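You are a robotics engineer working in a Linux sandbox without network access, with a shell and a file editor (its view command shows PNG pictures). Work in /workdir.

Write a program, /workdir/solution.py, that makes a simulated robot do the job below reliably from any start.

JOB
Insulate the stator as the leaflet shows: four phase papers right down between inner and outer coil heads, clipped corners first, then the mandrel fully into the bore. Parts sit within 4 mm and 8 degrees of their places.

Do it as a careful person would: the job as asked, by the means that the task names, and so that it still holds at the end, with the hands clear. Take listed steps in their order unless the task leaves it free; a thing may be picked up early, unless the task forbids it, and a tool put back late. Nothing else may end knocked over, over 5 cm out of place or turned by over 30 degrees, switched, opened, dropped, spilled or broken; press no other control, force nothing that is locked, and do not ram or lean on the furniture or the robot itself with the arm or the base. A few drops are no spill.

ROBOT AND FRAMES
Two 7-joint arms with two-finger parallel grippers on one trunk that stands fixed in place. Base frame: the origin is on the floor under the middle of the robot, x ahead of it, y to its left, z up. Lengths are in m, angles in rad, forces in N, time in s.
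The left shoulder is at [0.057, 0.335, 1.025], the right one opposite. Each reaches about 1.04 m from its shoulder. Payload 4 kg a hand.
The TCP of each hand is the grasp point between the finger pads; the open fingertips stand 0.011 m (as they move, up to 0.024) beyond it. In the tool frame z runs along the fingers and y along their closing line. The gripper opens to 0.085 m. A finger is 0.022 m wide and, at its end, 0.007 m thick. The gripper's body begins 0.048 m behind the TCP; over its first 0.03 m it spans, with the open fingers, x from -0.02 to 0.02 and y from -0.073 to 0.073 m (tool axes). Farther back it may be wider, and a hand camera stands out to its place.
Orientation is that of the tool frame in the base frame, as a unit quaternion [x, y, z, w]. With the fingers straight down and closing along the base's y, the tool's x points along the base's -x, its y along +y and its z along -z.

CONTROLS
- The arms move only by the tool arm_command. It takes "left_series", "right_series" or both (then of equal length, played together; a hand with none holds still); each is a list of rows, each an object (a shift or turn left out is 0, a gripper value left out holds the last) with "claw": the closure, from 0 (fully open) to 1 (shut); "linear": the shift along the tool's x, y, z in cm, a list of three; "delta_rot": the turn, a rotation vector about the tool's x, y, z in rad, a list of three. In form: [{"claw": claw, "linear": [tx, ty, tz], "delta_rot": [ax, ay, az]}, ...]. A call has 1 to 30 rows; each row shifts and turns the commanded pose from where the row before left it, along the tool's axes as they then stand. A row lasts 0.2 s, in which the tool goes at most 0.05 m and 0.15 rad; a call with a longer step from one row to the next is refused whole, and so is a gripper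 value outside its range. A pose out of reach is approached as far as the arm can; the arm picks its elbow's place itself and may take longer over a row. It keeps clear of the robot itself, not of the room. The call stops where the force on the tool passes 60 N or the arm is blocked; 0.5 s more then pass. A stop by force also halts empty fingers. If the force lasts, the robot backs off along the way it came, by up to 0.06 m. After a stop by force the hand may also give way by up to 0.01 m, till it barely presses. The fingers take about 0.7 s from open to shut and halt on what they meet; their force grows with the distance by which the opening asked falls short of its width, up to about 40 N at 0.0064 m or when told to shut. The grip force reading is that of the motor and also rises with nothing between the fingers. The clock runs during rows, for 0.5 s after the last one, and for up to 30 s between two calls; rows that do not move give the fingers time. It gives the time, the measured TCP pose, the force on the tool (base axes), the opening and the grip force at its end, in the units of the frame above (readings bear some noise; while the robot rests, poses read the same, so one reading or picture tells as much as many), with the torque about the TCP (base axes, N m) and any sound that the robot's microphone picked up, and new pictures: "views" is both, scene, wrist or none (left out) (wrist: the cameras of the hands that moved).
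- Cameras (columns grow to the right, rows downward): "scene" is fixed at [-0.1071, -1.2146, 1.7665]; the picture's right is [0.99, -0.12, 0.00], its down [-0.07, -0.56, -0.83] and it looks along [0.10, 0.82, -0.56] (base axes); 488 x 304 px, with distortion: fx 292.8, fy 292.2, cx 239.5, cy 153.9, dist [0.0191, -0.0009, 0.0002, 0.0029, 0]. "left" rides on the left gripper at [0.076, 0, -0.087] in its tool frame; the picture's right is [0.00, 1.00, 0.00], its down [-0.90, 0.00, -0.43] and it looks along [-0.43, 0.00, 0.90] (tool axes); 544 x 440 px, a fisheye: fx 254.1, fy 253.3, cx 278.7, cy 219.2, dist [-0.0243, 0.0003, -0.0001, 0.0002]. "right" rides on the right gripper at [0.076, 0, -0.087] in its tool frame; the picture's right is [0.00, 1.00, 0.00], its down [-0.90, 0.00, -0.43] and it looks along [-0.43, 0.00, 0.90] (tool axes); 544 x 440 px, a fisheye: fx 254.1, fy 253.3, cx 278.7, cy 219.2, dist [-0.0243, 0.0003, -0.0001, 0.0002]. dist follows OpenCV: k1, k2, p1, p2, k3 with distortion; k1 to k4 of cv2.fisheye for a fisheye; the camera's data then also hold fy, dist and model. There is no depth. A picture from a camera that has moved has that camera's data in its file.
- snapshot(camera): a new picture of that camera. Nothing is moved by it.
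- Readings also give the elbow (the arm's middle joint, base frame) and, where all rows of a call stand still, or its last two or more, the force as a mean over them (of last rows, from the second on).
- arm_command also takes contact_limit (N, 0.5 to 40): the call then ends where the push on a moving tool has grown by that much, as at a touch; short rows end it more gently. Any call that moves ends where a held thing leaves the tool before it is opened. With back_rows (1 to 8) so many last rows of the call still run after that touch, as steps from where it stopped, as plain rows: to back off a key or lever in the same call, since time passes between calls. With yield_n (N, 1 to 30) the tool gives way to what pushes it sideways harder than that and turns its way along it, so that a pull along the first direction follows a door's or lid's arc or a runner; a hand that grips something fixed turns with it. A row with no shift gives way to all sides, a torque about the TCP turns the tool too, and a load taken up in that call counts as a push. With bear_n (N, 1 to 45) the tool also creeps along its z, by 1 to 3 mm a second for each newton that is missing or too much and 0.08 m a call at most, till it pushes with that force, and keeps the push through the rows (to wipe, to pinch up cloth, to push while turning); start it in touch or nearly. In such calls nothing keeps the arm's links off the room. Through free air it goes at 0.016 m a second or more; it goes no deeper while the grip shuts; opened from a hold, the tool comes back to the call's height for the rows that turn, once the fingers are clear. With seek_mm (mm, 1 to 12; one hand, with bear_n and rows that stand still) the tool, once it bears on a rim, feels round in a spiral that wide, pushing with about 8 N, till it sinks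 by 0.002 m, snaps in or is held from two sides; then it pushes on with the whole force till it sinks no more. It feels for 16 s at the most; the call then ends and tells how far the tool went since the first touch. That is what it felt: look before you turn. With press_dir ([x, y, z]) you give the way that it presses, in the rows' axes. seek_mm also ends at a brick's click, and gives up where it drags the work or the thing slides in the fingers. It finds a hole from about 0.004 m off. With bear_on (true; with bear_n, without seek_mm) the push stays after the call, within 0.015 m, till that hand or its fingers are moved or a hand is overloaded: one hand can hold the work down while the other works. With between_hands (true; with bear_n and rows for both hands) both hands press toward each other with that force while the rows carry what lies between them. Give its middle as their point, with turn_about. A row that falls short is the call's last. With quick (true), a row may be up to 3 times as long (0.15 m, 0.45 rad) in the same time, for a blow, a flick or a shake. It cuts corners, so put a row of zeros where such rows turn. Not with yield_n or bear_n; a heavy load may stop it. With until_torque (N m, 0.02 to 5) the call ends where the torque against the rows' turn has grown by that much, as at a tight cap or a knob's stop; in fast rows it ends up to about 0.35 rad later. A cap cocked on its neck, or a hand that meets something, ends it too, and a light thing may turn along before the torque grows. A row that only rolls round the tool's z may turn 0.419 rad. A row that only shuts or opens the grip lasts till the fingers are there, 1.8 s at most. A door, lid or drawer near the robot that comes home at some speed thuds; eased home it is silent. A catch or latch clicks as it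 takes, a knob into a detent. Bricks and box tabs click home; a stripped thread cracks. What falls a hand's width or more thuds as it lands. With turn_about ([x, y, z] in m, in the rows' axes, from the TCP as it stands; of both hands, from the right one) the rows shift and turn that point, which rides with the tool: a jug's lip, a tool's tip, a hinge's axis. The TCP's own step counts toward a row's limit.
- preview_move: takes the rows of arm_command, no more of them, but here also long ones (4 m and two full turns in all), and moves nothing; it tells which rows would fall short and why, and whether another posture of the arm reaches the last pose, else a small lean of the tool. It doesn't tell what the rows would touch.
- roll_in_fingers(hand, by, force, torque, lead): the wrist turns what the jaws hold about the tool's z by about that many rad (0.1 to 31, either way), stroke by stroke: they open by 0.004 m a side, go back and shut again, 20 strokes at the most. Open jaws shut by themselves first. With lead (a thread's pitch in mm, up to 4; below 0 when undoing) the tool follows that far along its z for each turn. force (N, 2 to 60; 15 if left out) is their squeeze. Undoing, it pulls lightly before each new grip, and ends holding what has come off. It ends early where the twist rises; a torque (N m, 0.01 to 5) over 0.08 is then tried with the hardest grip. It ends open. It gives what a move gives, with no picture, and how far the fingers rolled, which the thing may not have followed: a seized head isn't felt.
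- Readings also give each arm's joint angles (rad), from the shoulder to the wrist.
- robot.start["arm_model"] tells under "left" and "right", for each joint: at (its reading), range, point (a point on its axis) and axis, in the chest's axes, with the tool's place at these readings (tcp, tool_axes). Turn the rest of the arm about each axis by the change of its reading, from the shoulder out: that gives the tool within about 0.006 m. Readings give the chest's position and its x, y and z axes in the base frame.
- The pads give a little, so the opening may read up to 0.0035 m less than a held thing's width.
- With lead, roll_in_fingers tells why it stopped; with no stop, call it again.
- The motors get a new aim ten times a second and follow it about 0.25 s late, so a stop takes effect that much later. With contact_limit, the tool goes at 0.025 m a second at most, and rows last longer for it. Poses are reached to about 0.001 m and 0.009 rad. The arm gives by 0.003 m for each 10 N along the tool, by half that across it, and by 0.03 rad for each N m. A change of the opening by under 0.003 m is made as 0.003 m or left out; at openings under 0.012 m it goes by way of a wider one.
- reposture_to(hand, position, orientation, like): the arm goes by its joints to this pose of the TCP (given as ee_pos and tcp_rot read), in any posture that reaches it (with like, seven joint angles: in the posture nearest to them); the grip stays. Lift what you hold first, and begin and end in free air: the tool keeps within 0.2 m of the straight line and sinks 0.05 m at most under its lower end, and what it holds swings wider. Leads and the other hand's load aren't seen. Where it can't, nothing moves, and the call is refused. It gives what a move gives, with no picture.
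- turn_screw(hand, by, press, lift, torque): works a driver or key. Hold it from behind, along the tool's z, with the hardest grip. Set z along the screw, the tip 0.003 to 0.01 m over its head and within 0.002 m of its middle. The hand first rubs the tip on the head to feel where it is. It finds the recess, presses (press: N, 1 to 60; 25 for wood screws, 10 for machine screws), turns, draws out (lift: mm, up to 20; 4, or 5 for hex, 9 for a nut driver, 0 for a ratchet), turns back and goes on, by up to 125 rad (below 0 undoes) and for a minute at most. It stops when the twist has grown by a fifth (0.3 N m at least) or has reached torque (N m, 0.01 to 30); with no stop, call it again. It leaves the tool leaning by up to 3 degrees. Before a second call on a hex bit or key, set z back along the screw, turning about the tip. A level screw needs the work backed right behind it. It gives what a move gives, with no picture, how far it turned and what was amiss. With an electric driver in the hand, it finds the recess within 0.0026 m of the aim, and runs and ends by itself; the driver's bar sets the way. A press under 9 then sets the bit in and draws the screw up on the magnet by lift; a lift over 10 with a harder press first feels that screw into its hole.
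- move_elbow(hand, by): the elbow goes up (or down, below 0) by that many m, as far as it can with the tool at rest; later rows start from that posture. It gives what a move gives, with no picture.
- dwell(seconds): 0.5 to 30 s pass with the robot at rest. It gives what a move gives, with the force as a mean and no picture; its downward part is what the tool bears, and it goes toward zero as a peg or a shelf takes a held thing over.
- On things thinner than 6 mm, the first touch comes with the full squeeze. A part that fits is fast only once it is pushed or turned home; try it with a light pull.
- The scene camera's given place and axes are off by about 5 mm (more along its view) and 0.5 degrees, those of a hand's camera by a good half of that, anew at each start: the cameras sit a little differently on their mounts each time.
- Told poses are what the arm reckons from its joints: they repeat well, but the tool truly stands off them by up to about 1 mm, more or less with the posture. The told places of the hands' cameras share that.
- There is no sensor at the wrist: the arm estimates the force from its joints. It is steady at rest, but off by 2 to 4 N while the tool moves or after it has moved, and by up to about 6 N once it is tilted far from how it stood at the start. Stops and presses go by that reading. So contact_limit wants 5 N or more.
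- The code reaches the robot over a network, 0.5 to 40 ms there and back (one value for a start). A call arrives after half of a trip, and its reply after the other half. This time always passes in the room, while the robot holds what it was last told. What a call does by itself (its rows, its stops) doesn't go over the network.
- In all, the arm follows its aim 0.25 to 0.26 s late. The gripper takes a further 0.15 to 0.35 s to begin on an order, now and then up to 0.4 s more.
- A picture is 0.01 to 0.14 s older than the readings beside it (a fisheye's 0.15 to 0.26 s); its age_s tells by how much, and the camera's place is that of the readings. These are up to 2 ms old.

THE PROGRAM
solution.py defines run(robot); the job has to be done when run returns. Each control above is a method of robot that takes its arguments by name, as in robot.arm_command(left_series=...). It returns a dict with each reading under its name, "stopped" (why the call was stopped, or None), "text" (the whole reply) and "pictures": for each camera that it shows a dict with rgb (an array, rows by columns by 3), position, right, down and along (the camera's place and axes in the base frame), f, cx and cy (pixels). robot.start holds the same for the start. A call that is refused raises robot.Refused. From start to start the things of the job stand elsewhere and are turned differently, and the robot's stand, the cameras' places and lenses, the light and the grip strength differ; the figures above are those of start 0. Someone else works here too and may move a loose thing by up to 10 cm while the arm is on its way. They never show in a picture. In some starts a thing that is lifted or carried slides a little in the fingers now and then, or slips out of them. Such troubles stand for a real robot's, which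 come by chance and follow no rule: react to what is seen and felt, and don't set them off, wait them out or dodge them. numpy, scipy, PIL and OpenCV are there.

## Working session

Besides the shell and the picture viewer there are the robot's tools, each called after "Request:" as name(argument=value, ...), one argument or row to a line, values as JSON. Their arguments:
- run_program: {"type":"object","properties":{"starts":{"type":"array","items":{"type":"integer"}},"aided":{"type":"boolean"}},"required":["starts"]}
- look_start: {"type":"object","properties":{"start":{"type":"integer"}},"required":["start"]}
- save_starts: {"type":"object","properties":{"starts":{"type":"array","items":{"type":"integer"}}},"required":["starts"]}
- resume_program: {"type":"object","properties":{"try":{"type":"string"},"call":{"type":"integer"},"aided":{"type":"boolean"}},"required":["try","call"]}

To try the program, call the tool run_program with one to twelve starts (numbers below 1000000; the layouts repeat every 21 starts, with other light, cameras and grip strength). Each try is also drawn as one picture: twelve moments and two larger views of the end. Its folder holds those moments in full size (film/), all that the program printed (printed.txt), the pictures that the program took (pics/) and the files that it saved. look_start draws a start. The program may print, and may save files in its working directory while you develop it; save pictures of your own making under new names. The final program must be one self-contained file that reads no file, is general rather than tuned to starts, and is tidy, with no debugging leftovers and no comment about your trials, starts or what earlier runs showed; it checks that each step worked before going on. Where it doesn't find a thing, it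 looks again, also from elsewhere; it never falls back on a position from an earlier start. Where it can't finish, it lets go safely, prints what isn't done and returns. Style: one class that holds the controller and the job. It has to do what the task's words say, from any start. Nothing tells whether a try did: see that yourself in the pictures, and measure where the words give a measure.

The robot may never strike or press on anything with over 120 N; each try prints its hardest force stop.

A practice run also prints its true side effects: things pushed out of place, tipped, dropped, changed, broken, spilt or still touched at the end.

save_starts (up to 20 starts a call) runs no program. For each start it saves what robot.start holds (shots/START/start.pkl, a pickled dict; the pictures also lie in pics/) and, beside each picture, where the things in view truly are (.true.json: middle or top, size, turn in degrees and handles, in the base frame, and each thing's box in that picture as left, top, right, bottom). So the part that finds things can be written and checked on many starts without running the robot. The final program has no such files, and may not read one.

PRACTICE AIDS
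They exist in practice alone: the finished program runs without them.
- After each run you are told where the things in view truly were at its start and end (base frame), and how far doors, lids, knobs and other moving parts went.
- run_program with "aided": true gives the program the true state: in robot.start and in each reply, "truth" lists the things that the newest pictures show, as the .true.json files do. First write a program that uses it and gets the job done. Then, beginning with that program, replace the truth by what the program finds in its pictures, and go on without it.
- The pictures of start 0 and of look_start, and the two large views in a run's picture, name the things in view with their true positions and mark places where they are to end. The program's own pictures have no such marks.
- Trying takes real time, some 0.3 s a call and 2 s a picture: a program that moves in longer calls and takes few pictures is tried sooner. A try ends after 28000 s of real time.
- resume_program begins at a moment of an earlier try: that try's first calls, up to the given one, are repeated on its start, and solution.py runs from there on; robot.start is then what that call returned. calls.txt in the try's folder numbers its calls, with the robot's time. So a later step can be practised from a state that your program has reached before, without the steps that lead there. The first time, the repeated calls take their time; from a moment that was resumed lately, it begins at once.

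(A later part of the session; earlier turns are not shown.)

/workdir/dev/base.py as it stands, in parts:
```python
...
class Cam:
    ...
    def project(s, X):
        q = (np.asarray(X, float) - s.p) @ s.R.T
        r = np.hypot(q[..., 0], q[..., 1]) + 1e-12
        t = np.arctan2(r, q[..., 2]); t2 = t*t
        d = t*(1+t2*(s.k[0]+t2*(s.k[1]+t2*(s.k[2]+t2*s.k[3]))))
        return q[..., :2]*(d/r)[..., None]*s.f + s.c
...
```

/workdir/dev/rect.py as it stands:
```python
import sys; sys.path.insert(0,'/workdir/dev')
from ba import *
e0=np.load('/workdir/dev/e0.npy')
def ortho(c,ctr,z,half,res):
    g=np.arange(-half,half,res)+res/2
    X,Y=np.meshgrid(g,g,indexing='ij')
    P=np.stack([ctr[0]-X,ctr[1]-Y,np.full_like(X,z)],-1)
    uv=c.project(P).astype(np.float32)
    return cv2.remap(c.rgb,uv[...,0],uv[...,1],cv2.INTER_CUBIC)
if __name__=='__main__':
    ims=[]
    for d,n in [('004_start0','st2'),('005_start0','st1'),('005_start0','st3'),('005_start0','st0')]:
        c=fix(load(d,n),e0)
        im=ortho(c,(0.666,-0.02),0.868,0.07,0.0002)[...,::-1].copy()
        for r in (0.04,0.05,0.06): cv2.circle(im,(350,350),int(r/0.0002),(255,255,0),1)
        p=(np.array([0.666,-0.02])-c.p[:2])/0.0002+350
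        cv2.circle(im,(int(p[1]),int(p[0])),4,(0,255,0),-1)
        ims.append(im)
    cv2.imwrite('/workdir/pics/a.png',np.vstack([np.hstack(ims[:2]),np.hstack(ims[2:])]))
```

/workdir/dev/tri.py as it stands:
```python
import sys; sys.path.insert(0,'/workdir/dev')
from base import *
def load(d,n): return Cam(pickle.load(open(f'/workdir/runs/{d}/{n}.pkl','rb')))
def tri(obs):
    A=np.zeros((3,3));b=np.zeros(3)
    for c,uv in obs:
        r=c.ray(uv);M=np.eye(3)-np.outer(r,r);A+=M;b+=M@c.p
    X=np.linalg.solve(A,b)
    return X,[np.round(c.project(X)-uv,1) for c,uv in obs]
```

View /workdir/pics/a.png

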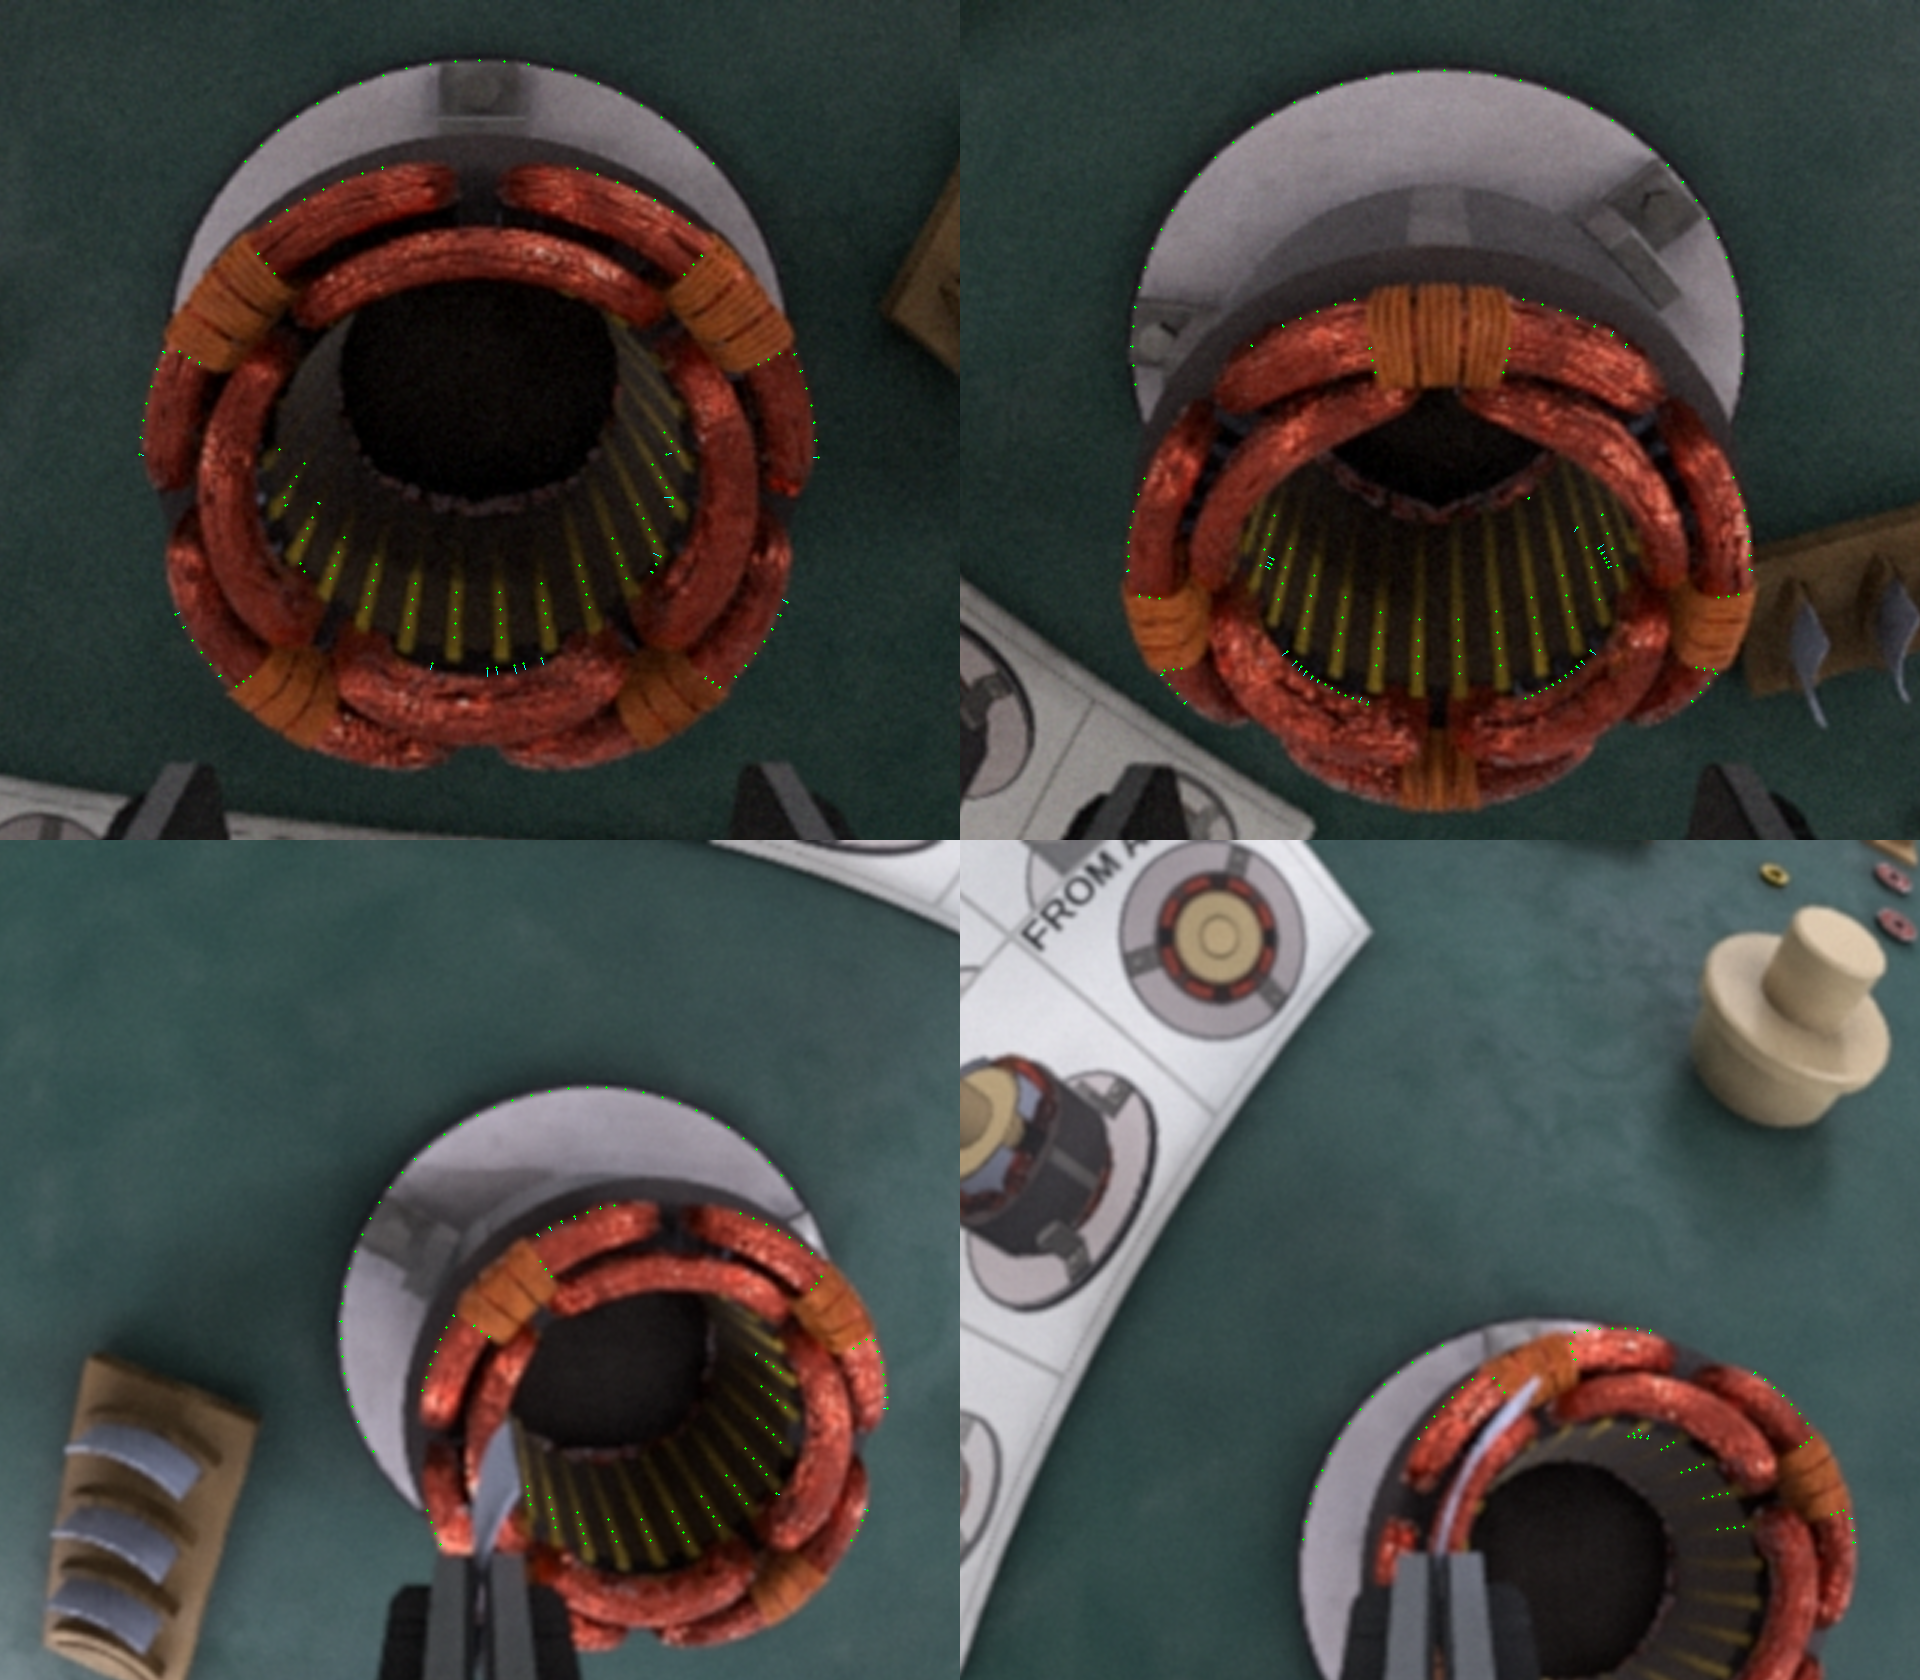

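```bash
cd /workdir; cat > dev/col.py <<'EOF'
import sys; sys.path.insert(0,'/workdir/dev')
from tri import *
L=pickle.load(open('/workdir/dev/layouts.pkl','rb'))
def samp(c,P):
    uv=c.project(P); ok=(uv[:,1]<250)|(np.abs(uv[:,0]-279)<80)&(uv[:,1]<340)
    ok&=np.hypot(*(uv-c.c).T)<255; ok&=uv[:,1]>2
    if ok.sum()<3: return None
    uv=np.round(uv[ok]).astype(int); return np.median(c.rgb[uv[:,1],uv[:,0]],0)
for s in range(21):
    d=pickle.load(open(f'/workdir/shots/{s}/start.pkl','rb')); l=L[s]
    for h in ('left','right'):
        c=Cam(d['pictures'][h]); a=np.linspace(0,6.28,30); ring=np.stack([np.cos(a),np.sin(a),0*a],1)
        th=np.radians(l['yaw']); n=np.array([np.cos(th),np.sin(th),0]); t=np.array([-n[1],n[0],0]); H=np.r_[np.mean(l['papers'],0),0.752]
        o={'cream':samp(c,np.r_[l['mandrel'],0.80]+ring*0.03),'wood':samp(c,np.array([H+n*x+t*y for x in np.linspace(-.07,.07,9) for y in (-.033,.033)])),
           'cu':samp(c,np.r_[l['stator'],0.862]+ring*0.05),'green':samp(c,np.r_[l['stator'],0.74]+ring*0.125),'plate':samp(c,(np.r_[l['stator'],0.752]+ring*0.085)[10:20])}
        print(s,h[0],' '.join(f'{k} '+('-' if v is None else '%3d %.2f %.2f'%(v[0],v[1]/v[0],v[2]/v[0])) for k,v in o.items()))
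EOF
python3 dev/col.py
```

```text
0 l cream - wood  95 0.77 0.56 cu - green  50 1.46 1.46 plate 171 0.96 1.05
0 r cream 147 0.84 0.67 wood  91 0.76 0.51 cu 121 0.43 0.32 green  46 1.34 1.22 plate 148 0.94 0.97
1 l cream - wood 103 0.78 0.55 cu - green  56 1.45 1.42 plate 197 0.97 1.04
1 r cream 127 0.82 0.64 wood  68 0.74 0.52 cu 104 0.37 0.28 green  42 1.21 0.99 plate 169 0.92 0.97
2 l cream - wood  84 0.82 0.63 cu 116 0.41 0.34 green  54 1.38 1.44 plate 141 0.98 1.09
2 r cream 172 0.82 0.63 wood 100 0.76 0.51 cu 129 0.35 0.25 green  51 1.15 1.03 plate 160 0.89 0.93
3 l cream 122 0.86 0.65 wood  89 0.76 0.48 cu - green  40 1.41 1.27 plate 126 0.93 0.93
3 r cream 129 0.90 0.69 wood - cu 116 0.43 0.32 green  40 1.48 1.36 plate 155 0.98 1.02
4 l cream - wood 138 0.70 0.41 cu - green  60 1.38 1.25 plate 132 0.91 0.91
4 r cream 205 0.82 0.62 wood 122 0.81 0.63 cu 153 0.43 0.31 green  59 1.32 1.20 plate 136 0.88 0.91
5 l cream 189 0.85 0.70 wood 116 0.74 0.54 cu - green  77 1.16 1.12 plate 177 0.90 0.92
5 r cream 184 0.85 0.68 wood  95 0.74 0.55 cu 131 0.46 0.35 green  50 1.36 1.28 plate 167 0.92 0.97
6 l cream 143 0.87 0.71 wood  89 0.77 0.53 cu - green  36 1.52 1.47 plate 117 0.98 1.06
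6 r cream 154 0.90 0.74 wood  83 0.86 0.72 cu 149 0.48 0.42 green  44 1.52 1.50 plate 137 0.99 1.07
7 l cream 143 0.83 0.64 wood 101 0.73 0.50 cu 131 0.32 0.23 green  52 1.23 1.19 plate  90 0.92 0.95
7 r cream 164 0.84 0.63 wood  93 0.77 0.54 cu 116 0.43 0.27 green  44 1.22 1.08 plate 123 0.93 0.95
8 l cream - wood 155 0.73 0.51 cu - green  56 1.46 1.43 plate 223 0.91 0.96
8 r cream 209 0.82 0.63 wood 133 0.82 0.57 cu 143 0.38 0.28 green  58 1.16 1.04 plate 218 0.89 0.92
9 l cream - wood 132 0.71 0.45 cu - green  57 1.30 1.23 plate 174 0.90 0.91
9 r cream 191 0.86 0.66 wood 114 0.78 0.55 cu 156 0.43 0.31 green  56 1.31 1.21 plate 189 0.93 0.95
10 l cream - wood  94 0.80 0.56 cu - green  53 1.47 1.45 plate 166 0.99 1.05
10 r cream 159 0.90 0.72 wood  91 0.78 0.55 cu 111 0.43 0.33 green  46 1.29 1.21 plate 155 0.97 1.03
11 l cream 206 0.80 0.60 wood 127 0.71 0.43 cu - green  53 1.29 1.14 plate  69 1.01 0.94
11 r cream 191 0.81 0.59 wood  90 0.78 0.61 cu 135 0.43 0.30 green  54 1.24 1.07 plate 157 0.90 0.90
12 l cream - wood 156 0.74 0.46 cu - green  61 1.46 1.33 plate 214 0.92 0.95
12 r cream 206 0.85 0.66 wood - cu 162 0.44 0.32 green  66 1.35 1.23 plate 221 0.95 0.97
13 l cream - wood 124 0.81 0.61 cu 154 0.51 0.36 green  51 1.55 1.39 plate 144 0.99 1.09
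13 r cream 217 0.88 0.72 wood 152 0.80 0.58 cu 153 0.46 0.36 green  57 1.44 1.31 plate 197 0.96 1.02
14 l cream - wood 112 0.78 0.57 cu 120 0.54 0.47 green  75 1.23 1.20 plate 131 0.95 0.98
14 r cream 173 0.86 0.71 wood 112 0.84 0.74 cu 131 0.40 0.32 green  53 1.22 1.17 plate 180 0.94 1.02
15 l cream 158 0.80 0.60 wood  99 0.69 0.43 cu 104 0.41 0.30 green  49 1.21 1.06 plate 113 0.89 0.89
15 r cream 187 0.83 0.61 wood 108 0.69 0.47 cu 142 0.42 0.23 green  53 1.25 1.08 plate 191 0.91 0.91
16 l cream - wood 125 0.73 0.50 cu - green  59 1.32 1.25 plate  82 1.05 1.09
16 r cream 185 0.86 0.68 wood 129 0.81 0.54 cu 155 0.45 0.31 green  54 1.33 1.28 plate 127 0.96 1.01
17 l cream 160 0.83 0.63 wood 105 0.74 0.49 cu - green  47 1.30 1.17 plate 151 0.91 0.92
17 r cream 189 0.87 0.69 wood 117 0.76 0.54 cu 147 0.47 0.33 green  54 1.26 1.20 plate 172 0.96 1.00
18 l cream 156 0.88 0.69 wood  88 0.80 0.58 cu - green  54 1.37 1.30 plate 149 0.97 1.01
18 r cream 170 0.90 0.72 wood 111 0.79 0.52 cu 129 0.40 0.29 green  47 1.47 1.37 plate 152 0.98 1.03
19 l cream 217 0.88 0.71 wood 104 0.76 0.53 cu - green  60 1.31 1.20 plate  89 0.93 0.97
19 r cream 228 0.84 0.64 wood - cu 175 0.38 0.25 green  67 1.31 1.16 plate 128 0.90 0.91
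20 l cream 177 0.87 0.66 wood 114 0.76 0.46 cu - green  52 1.48 1.34 plate 181 0.94 0.95
20 r cream 171 0.86 0.64 wood 103 0.80 0.65 cu 125 0.38 0.27 green  50 1.33 1.22 plate 177 0.93 0.94
```

```bash
cd /workdir; ls; ls dev runs; cat dev/base.py; cat dev/sfit.py
```

```text
dev
pics
runs
shots
solution.py
start0
dev:
ba.py
base.py
col.py
e0.npy
e1.py
layouts.pkl
mont.py
rect.py
sfit.py
tri.py
where.py

runs:
003_start3
004_start0
005_start0
006_start0
007_start0
008_start0
009_start0
010_start0
import numpy as np, cv2, pickle
np.set_printoptions(suppress=True, linewidth=200, legacy="1.25")
from scipy.spatial.transform import Rotation as Rot

def down(yaw=0.0, pitch=0.0):
    """Fingers down; the camera looks toward heading yaw; pitch>0 swings the fingers toward that heading."""
    return (Rot.from_euler('z', yaw) * Rot.from_euler('y', -pitch) * Rot.from_quat([0, 1, 0, 0])).as_matrix()

class Cam:
    def __init__(s, p):
        s.p = np.array(p['position'], float)
        s.R = np.array([p['right'], p['down'], p['along']], float)
        s.f = np.array([p['f'], p.get('fy', p['f'])]); s.c = np.array([p['cx'], p['cy']])
        s.k = np.array(p['dist'], float); s.rgb = p.get('rgb')
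    def project(s, X):
        q = (np.asarray(X, float) - s.p) @ s.R.T
        r = np.hypot(q[..., 0], q[..., 1]) + 1e-12
        t = np.arctan2(r, q[..., 2]); t2 = t*t
        d = t*(1+t2*(s.k[0]+t2*(s.k[1]+t2*(s.k[2]+t2*s.k[3]))))
        return q[..., :2]*(d/r)[..., None]*s.f + s.c
    def ray(s, uv):
        m = (np.asarray(uv, float)-s.c)/s.f
        d = np.hypot(m[..., 0], m[..., 1])+1e-12; t = d.copy()
        for _ in range(8):
            t2 = t*t
            t = d/(1+t2*(s.k[0]+t2*(s.k[1]+t2*(s.k[2]+t2*s.k[3]))))
        q = np.concatenate([m*(np.sin(t)/d)[..., None], np.cos(t)[..., None]], -1)
        return q @ s.R
    def at_z(s, uv, z):
        r = s.ray(uv)
        return s.p + r*((z-s.p[2])/r[..., 2])[..., None]

class Arm:
    def __init__(s, robot):
        s.robot = robot; s.last = robot.start; s.shots = {}
        s.cmd = {h: s.pose(h) for h in ('left', 'right')}
    def pose(s, h):
        return np.array(s.last[h+'_ee_pos']), Rot.from_quat(s.last[h+'_tcp_rot']).as_matrix()
    def rows(s, h, p, R, step=0.04, turn=0.13, claw=None):
        p0, R0 = s.cmd[h]
        rv = Rot.from_matrix(R0.T @ R).as_rotvec()
        n = int(max(1, np.ceil(np.linalg.norm(p-p0)/step), np.ceil(np.linalg.norm(rv)/turn)))
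        out = []
        for i in range(n):
            Ri = R0 @ Rot.from_rotvec(rv*i/n).as_matrix()
            r = {'linear': list(map(float, Ri.T @ (p-p0)/n*100)), 'delta_rot': list(map(float, rv/n))}
            if claw is not None: r['claw'] = claw
            out.append(r)
        return out
    def move(s, h, p, R, step=0.04, claw=None, **kw):
        p = np.array(p, float)
        rows = s.rows(h, p, R, step, claw=claw)
        while rows:
            s.last = s.robot.arm_command(**{h+'_series': rows[:30]}, **kw); rows = rows[30:]
            if s.last['stopped']: break
        q, Q = s.pose(h)
        s.cmd[h] = (q, Q) if s.last['stopped'] else (p, R)
        if not getattr(s, 'quiet', 0): print('move', h, np.round(p, 4), 'err', np.round((q-p)*1000, 1), round(Rot.from_matrix(Q.T@R).magnitude(), 4), (s.last['stopped'] or '')[:70], s.last[h+'_ft_force'], s.last[h+'_joint angles'], s.last['time_s'])
        return s.last
    def grip(s, h, claw, n=3):
        s.last = s.robot.arm_command(**{h+'_series': [{'claw': claw}]*n})
        print('grip', h, claw, s.last[h+'_width'], s.last[h+'_grasp_force'], s.last[h+'_ft_force'], s.last['stopped'])
    def snap(s, h, name):
        s.robot.dwell(seconds=0.5)
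        r = s.robot.snapshot(camera=h)
        p = dict(r['pictures'][h])
        p['state'] = {k: v for k, v in r.items() if k not in ('pictures',)}
        s.shots[name] = p
        pickle.dump(p, open(name+'.pkl', 'wb'))
        return Cam(p)
    def view(s, h, cam_pos, yaw, tilt, name):
        """Camera at cam_pos, looking toward heading yaw, tilt from straight down."""
        R = down(yaw, tilt-np.arctan2(0.43, 0.903))
        s.move(h, np.array(cam_pos)-R @ [0.076, 0, -0.087], R)
        return s.snap(h, name)

def truth(a, name='curved phase paper', near=None):
    for t in a.last.get('truth', []):
        if name in t['name'] and (near is None or np.hypot(*(np.array(t['centre'][:2])-near[:2])) < 0.1): print('    ', {k: v for k, v in t.items() if k not in ('name', 'box', 'size')})

SH = {'left': np.array([0.057, 0.335, 1.025]), 'right': np.array([0.057, -0.335, 1.025])}
def split(R):
    z = R[:, 2]; ax = np.cross([0, 0, -1.], z); s = np.linalg.norm(ax)
    sw = ax/(s+1e-12)*np.arctan2(s, -z[2])
    x = Rot.from_rotvec(-sw).apply(R[:, 0])
    return sw, np.arctan2(-x[1], -x[0])
def roll_of(h, p, R):
    w = p-0.3095*R[:, 2]-SH[h]; d = np.linalg.norm(w); u = w/d
    up = np.array([0, 0, 1.])-u*u[2]; up /= np.linalg.norm(up)
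    c = np.clip((0.421**2+d*d-0.314**2)/(2*0.421*d), -1, 1)
    f = w-0.421*(c*u+np.sqrt(1-c*c)*up); f /= np.linalg.norm(f)
    t = R.T@f
    return d, np.arccos(t[2]), np.arctan2(t[1], t[0])
def travel(s, h, p, R, claw=None, **kw):
    p = np.array(p, float); p0, R0 = s.cmd[h]
    (s0, t0), (s1, t1) = split(R0), split(R)
    want = roll_of(h, p, R)[2]-roll_of(h, p0, R0)[2]
    dt = t1-t0; dt += 2*np.pi*np.round((want-dt)/(2*np.pi))
    n = int(np.ceil(max(1, np.linalg.norm(p-p0)/0.045, np.hypot(np.linalg.norm(s1-s0), dt)/0.13)))
    P = [(p0+(p-p0)*i/n, Rot.from_rotvec(s0+(s1-s0)*i/n).as_matrix()@down(t0+dt*i/n)) for i in range(n+1)]
    rows = [{'linear': list(map(float, A.T@(b-a)*100)), 'delta_rot': list(map(float, Rot.from_matrix(A.T@B).as_rotvec()))} for (a, A), (b, B) in zip(P, P[1:])]
    if claw is not None: rows[0]['claw'] = claw
    if getattr(s, 'prev', 0): print({k: v for k, v in s.robot.preview_move(**{h+'_series': rows[:30]}).items()})
    while rows:
        s.last = s.robot.arm_command(**{h+'_series': rows[:30]}, **kw); rows = rows[30:]
        if s.last['stopped']: break
    q, Q = s.pose(h)
    s.cmd[h] = (q, Q) if s.last['stopped'] else (p, R)
    print('travel', h, np.round(p, 4), 'err', np.round((q-p)*1000, 1), round(Rot.from_matrix(Q.T@R).magnitude(), 4), s.last['stopped'], s.last[h+'_joint angles'], np.round(roll_of(h, p, R), 2), s.last['time_s'])
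Arm.travel = travel
def grip_pose(C, phi, z0, side, beta, D=0.0125):
    span = min(0.022*np.cos(beta), D/np.tan(beta+1e-9))
    al = side*(np.radians(30)-span/2/0.05)
    a = phi+al; n = np.array([np.cos(a), np.sin(a), 0]); hd = side*np.array([-n[1], n[0], 0])
    R = down(np.arctan2(hd[1], hd[0]), -beta)
    corner = np.array([C[0], C[1], z0+0.036-D])+n*(0.05-span**2/0.8)+hd*span/2
    return corner-R@[-0.011, 0, 0.0236], R
import sys; sys.path.insert(0,'/workdir/dev')
from rect import *
from scipy.ndimage import gaussian_filter1d
G=dict(Rp=0.094,zp=0.752,Ro=0.0555,Ri=0.045,zo=0.859,zi=0.859,ao=0.004,ai=0.0037,b=0.007,Rb=0.040,tape=0.15)
def pol(r,a,z): return np.stack(np.broadcast_arrays(r*np.cos(a),r*np.sin(a),z),-1)
Q=np.arange(4)[:,None]*np.pi/2
def marks(g,eye):
    out=[]
    a=np.radians(np.arange(0,360,4.))
    out.append(('lum','edge',pol(g['Rp'],a,g['zp']),pol(g['Rp'],a+.01,g['zp']),pol(g['Rp']-.002,a,g['zp'])))
    def tube(R,z,ar,angs,side):
        pts=[]
        for a in (angs,angs+.01):
            er=eye[0]*np.cos(a)+eye[1]*np.sin(a)-R; ez=eye[2]-z
            nr,nz=side*ez,-side*er
            k=np.hypot(ar*nr,g['b']*nz)
            pts.append(pol(R+ar*ar*nr/k,a,z+g['b']**2*nz/k))
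        out.append(('cu','edge',*pts,pol(R,angs,z)))
    ao=(Q+np.radians(np.r_[-32:-13:3,14:33:3])).ravel(); ai=(Q+np.radians(np.r_[-21:22:3])).ravel()
    tube(g['Ro'],g['zo'],g['ao'],ao,1); tube(g['Ri'],g['zi'],g['ai'],ai,-1)
    a,z=[m.ravel() for m in np.meshgrid(np.radians(np.arange(7.5,360,15)),[0.838,0.832,0.826,0.818])]
    out.append(('ye','ridge',pol(g['Rb'],a,z),pol(g['Rb'],a,z+.001),pol(g['Rb'],a+.02,z)))
    for s in (1,-1):
        a,r=[m.ravel() for m in np.meshgrid(Q.ravel()+np.pi/4+s*g['tape'],[0.053,0.055,0.057])]
        out.append(('ye','edge',pol(r,a,0.866),pol(r+.001,a,0.866),pol(r,a-s*.02,0.866)))
    return out
def cross_r(P,eye,z):
    t=(z-P[:,2])/(eye[2]-P[:,2]); X=P+(eye-P)*t[:,None]; return np.hypot(X[:,0],X[:,1])
def visible(i,P,eye):
    if i==0: return np.min([cross_r(P,eye,z) for z in (0.775,0.81,0.846,0.866)],0)>0.07
    if i==1: return cross_r(P,eye,0.864)>0.053
    if i==2: return cross_r(P,eye,0.866)<0.047
    if i==3:
        a=np.arctan2(P[:,1],P[:,0]); facing=(0.04-eye[0]*np.cos(a)-eye[1]*np.sin(a))/np.linalg.norm(eye-P,axis=1)
        return (cross_r(P,eye,0.866)<0.040)&(facing>0.2)
    return np.ones(len(P),bool)
def chans(c):
    f=cv2.GaussianBlur(c.rgb.astype(np.float32),(0,0),0.7); r,g,b=f[...,0],f[...,1],f[...,2]
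    return dict(lum=f.mean(2),cu=r-g,ye=g-b)
def search(im,kind,uv,n,reach):
    s=np.arange(-reach-3,reach+3.01,0.5); t=np.stack([-n[:,1],n[:,0]],1)
    prof=0
    for k in (-1,0,1):
        X=(uv[:,None]+n[:,None]*s[:,None]+k*t[:,None]).astype(np.float32)
        prof=prof+cv2.remap(im,X[...,0],X[...,1],1)/3
    sc=gaussian_filter1d(prof,1.6,axis=1,order=1)*4 if kind=='edge' else -gaussian_filter1d(prof,3,axis=1,order=2)*20
    sc=sc[:,5:-5]; s=s[5:-5]
    j=(sc*np.exp(-0.5*(s/reach)**2))[:,1:-1].argmax(1)+1; r=np.arange(len(j))
    j=np.clip(j+(sc[r,j+1]>sc[r,j]).astype(int)-(sc[r,j-1]>sc[r,j]),1,len(s)-2)
    a,b,c=sc[r,j-1],sc[r,j],sc[r,j+1]
    ok=(b>=a)&(b>=c)&(b>3)
    return s[j]+0.25*(a-c)/np.minimum(a-2*b+c,-1e-6),ok*np.clip(b/15,0,1)
def run(cams,hands,x0,free,vis=None):
    CH=[chans(c) for c in cams]; n=len(cams)
    x=np.r_[x0,np.zeros(12),np.zeros(3*n),[G[k] for k in free]]
    sig=np.r_[1,1,1,np.tile([.002]*3+[.005]*3,2),np.full(3*n,0.0005),[0.01 if k!='tape' else .1 for k in free]]; xp=x.copy()
    def proj(x,i):
        g=dict(G,**dict(zip(free,x[15+3*n:]))); c=fix(cams[i],x[3+6*hands[i]:9+6*hands[i]]); c.p=c.p+x[15+3*i:18+3*i]
        Rz=Rot.from_euler('z',x[2]).as_matrix(); o=np.array([x[0],x[1],0]); eye=Rz.T@(c.p-o)
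        return [(m[0],m[1],[c.project(P@Rz.T+o) for P in m[2:]],visible(k,m[2],eye)) for k,m in enumerate(marks(g,eye))]
    for reach in (8,6,4,3,2.5,2.5):
        A=[];B=[];D=[]
        for i in range(n):
            M=proj(x,i); N=[];off=[];W=[]
            for ch,kind,(u,u1,u2),v in M:
                t=u1-u; nn=np.stack([-t[:,1],t[:,0]],1)/np.linalg.norm(t,axis=1)[:,None]; nn*=np.sign(((u2-u)*nn).sum(1))[:,None]
                o,w=search(CH[i][ch],kind,u,nn,min(reach,4) if kind=='ridge' else reach)
                w=w*v*(u[:,1]>5)*(u[:,1]<235)*(np.hypot(*(u-cams[i].c).T)<260)
                N.append(nn);off.append(o);W.append(w)
            grp=np.concatenate([np.full(len(o),k) for k,o in enumerate(off)])
            N,off,W=map(np.concatenate,(N,off,W)); u0=np.concatenate([m[2][0] for m in M])
            J=np.zeros((len(N),len(x)))
            for k in [0,1,2,*range(3+6*hands[i],9+6*hands[i]),*range(15+3*i,18+3*i),*range(15+3*n,len(x))]:
                y=x.copy();y[k]+=1e-5
                J[:,k]=((np.concatenate([m[2][0] for m in proj(y,i)])-u0)*N).sum(1)/1e-5
            A.append(J);B.append(off);D.append((W,grp,u0,N))
        A_,B_,W=np.vstack(A),np.concatenate(B),np.concatenate([d[0] for d in D]); dx=np.zeros(len(x))
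        for it in range(8):
            w=W/(1+((B_-A_@dx)/max(0.6,reach/4))**2)
            dx=np.linalg.solve(A_.T@(A_*w[:,None])+np.diag(sig**-2.),A_.T@(w*B_)+(xp-x)/sig**2)
        x=x+dx
    grp=np.concatenate([d[1] for d in D])
    print('centre',np.round(x[:3],4),'cams',np.round(x[3:15]*1000,1)); print({k:round(v,4) for k,v in zip(free,x[15+3*n:])})
    print(np.round(x[15:15+3*n].reshape(-1,3)*1000,1).tolist())
    for k in range(6): m=(grp==k)&(W>0); print(k,m.sum(),'med',np.round(np.median(B_[m]),2),'mad',np.round(np.median(np.abs(B_[m])),2))
    ims=[]
    for i in vis or []:
        im=cv2.resize(cams[i].rgb[...,::-1],None,fx=3,fy=3,interpolation=cv2.INTER_CUBIC)
        for w,u,nn,o in zip(D[i][0],D[i][2],D[i][3],B[i]):
            if w>0:
                cv2.line(im,tuple(np.round(u*3+1).astype(int)),tuple(np.round((u+nn*o)*3+1).astype(int)),(255,255,0),1); cv2.circle(im,tuple(np.round(u*3+1).astype(int)),1,(0,255,0),-1)
        ims.append(im[:840,360:1320])
    if ims: cv2.imwrite('/workdir/pics/a.png',np.vstack([np.hstack(ims[i:i+2]) for i in range(0,len(ims),2)]))
    return x
if __name__=='__main__':
    L=[('004_start0','st2',1),('005_start0','st1',1),('005_start0','st3',1),('005_start0','st4',1),('004_start0','st3',1),('005_start0','st0',1),('009_start0','m2',1),('006_start0','h0',0),('006_start0','t0',0),('009_start0','c3',0),('009_start0','c0',0),('009_start0','d0',0),('009_start0','c1',0),('009_start0','c2',0)]
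    run([load(d,n) for d,n,h in L],[h for d,n,h in L],[0.669,-0.02,0],list(G),[1,3,7,9])
    print(e0*1000)
```

```bash
cd /workdir; cat dev/e1.py; cat dev/where.py; cat dev/rect.py; cat dev/mont.py; cat dev/tri.py; nproc; free -g
```

```text
def run(robot):
    a = Arm(robot)
    d = np.radians; Z = np.array([0, 0, 1.])
    C = np.array([0.6675, -0.0205, 0]); R = down(d(-90))
    a.move('right', C+Z*0.95, R)
    for z in np.arange(0.94, 0.885, -0.006):
        a.move('right', C+Z*z, R, step=0.003, contact_limit=15, views='wrist'); truth(a, 'mandrel')
        if a.last['stopped']: break
    a.snap('right', 'm4')
    a.grip('right', 0.2, 5)
    a.move('right', C+Z*0.97, R, views='wrist'); truth(a, 'mandrel'); truth(a)
    a.snap('right', 'm5')
    a.travel('right', [0.56, -0.12, 0.97], down(d(35)-2*np.pi-0.5, d(35)))
    a.snap('right', 'm6')
    a.travel('left', [0.50, 0.10, 1.0], down(d(90)))
    a.snap('right', 'hand0')
    a.travel('right', [0.42, -0.10, 1.12], down(d(90), d(70)))
    a.snap('right', 'hand1')
    a.travel('left', [0.45, 0.10, 1.03], down(d(180)))
    a.snap('right', 'hand2')
import sys,json; sys.path.insert(0,'/workdir/dev')
from tri import *
res=0.003
gx=np.arange(0.25,1.0,res);gy=np.arange(-0.8,0.6,res)
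X,Y=np.meshgrid(gx,gy,indexing='ij')
k=np.arange(-27,28)*res; rr=np.hypot(*np.meshgrid(k,k))
K=((rr>0.04)&(rr<0.056))/((rr>0.04)&(rr<0.056)).sum()-(rr<0.028)/(rr<0.028).sum()*0.5-((rr>0.068)&(rr<0.08))/((rr>0.068)&(rr<0.08)).sum()*0.5
out={}
for s in range(21):
    d=pickle.load(open(f'/workdir/shots/{s}/start.pkl','rb'))
    best=[]
    for h in ('left','right'):
        c=Cam(d['pictures'][h]); f=cv2.GaussianBlur(c.rgb.astype(np.float32),(0,0),0.8)
        m=((f[...,0]>1.6*f[...,1])&(f[...,0]>45)).astype(np.float32)
        uv=c.project(np.stack([X,Y,np.full_like(X,0.864)],-1)).astype(np.float32)
        sc=cv2.filter2D(cv2.remap(m,uv[...,0],uv[...,1],1),-1,K)
        i=np.unravel_index(sc.argmax(),sc.shape); best.append((round(float(sc.max()),2),round(float(X[i]),3),round(float(Y[i]),3)))
    th={}
    for c in ['scene','left','right']:
        for t in json.load(open(f'/workdir/shots/{s}/pics/000_{c}.true.json'))['things']:
            th[tuple(t['centre'])]=t
    P=sorted([t for t in th.values() if t['name']=='curved phase paper'],key=lambda t:t['centre'][0])
    M=[t for t in th.values() if 'mandrel' in t['name']][0]
    b=max(best); out[s]=dict(stator=b[1:],papers=[t['centre'][:2] for t in P],yaw=P[0]['yaw'],mandrel=M['centre'][:2])
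    print(s,best,len(P),'dL %.3f dR %.3f'%(np.hypot(b[1]-0.06,b[2]-0.33),np.hypot(b[1]-0.06,b[2]+0.33)),'paper4 dL %.3f dR %.3f'%(np.hypot(P[-1]['centre'][0]-0.06,P[-1]['centre'][1]-0.33),np.hypot(P[-1]['centre'][0]-0.06,P[-1]['centre'][1]+0.33)),'min paper-stator %.3f'%min(np.hypot(t['centre'][0]-b[1],t['centre'][1]-b[2]) for t in P),'mandrel-stator %.3f dR %.3f'%(np.hypot(M['centre'][0]-b[1],M['centre'][1]-b[2]),np.hypot(M['centre'][0]-0.06,M['centre'][1]+0.33)))
pickle.dump(out,open('/workdir/dev/layouts.pkl','wb'))
import sys; sys.path.insert(0,'/workdir/dev')
from ba import *
e0=np.load('/workdir/dev/e0.npy')
def ortho(c,ctr,z,half,res):
    g=np.arange(-half,half,res)+res/2
    X,Y=np.meshgrid(g,g,indexing='ij')
    P=np.stack([ctr[0]-X,ctr[1]-Y,np.full_like(X,z)],-1)
    uv=c.project(P).astype(np.float32)
    return cv2.remap(c.rgb,uv[...,0],uv[...,1],cv2.INTER_CUBIC)
if __name__=='__main__':
    ims=[]
    for d,n in [('004_start0','st2'),('005_start0','st1'),('005_start0','st3'),('005_start0','st0')]:
        c=fix(load(d,n),e0)
        im=ortho(c,(0.666,-0.02),0.868,0.07,0.0002)[...,::-1].copy()
        for r in (0.04,0.05,0.06): cv2.circle(im,(350,350),int(r/0.0002),(255,255,0),1)
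        p=(np.array([0.666,-0.02])-c.p[:2])/0.0002+350
        cv2.circle(im,(int(p[1]),int(p[0])),4,(0,255,0),-1)
        ims.append(im)
    cv2.imwrite('/workdir/pics/a.png',np.vstack([np.hstack(ims[:2]),np.hstack(ims[2:])]))
import sys,pickle,cv2,numpy as np
# mont.py out dir scale cols names...
out,d,sc,cols=sys.argv[1],sys.argv[2],float(sys.argv[3]),int(sys.argv[4])
ims=[]
for n in sys.argv[5:]:
    crop=None
    if ':' in n:
        n,c=n.split(':'); crop=list(map(int,c.split(',')))
    im=pickle.load(open(f'{d}/{n}.pkl','rb'))['rgb'][...,::-1].copy()
    if crop: im=im[crop[1]:crop[3],crop[0]:crop[2]]
    im=cv2.resize(im,None,fx=sc,fy=sc,interpolation=cv2.INTER_CUBIC)
    cv2.putText(im,n,(5,20),0,0.6,(0,255,255),2)
    ims.append(im)
H=max(i.shape[0] for i in ims);W=max(i.shape[1] for i in ims)
ims=[np.pad(i,((0,H-i.shape[0]),(0,W-i.shape[1]),(0,0))) for i in ims]
while len(ims)%cols: ims.append(np.zeros_like(ims[0]))
cv2.imwrite(out,np.vstack([np.hstack(ims[i:i+cols]) for i in range(0,len(ims),cols)]))
import sys; sys.path.insert(0,'/workdir/dev')
from base import *
def load(d,n): return Cam(pickle.load(open(f'/workdir/runs/{d}/{n}.pkl','rb')))
def tri(obs):
    A=np.zeros((3,3));b=np.zeros(3)
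    for c,uv in obs:
        r=c.ray(uv);M=np.eye(3)-np.outer(r,r);A+=M;b+=M@c.p
    X=np.linalg.solve(A,b)
    return X,[np.round(c.project(X)-uv,1) for c,uv in obs]
2
               total        used        free      shared  buff/cache   available
Mem:               3           0           3           0           0           3
Swap:              0           0           0
```

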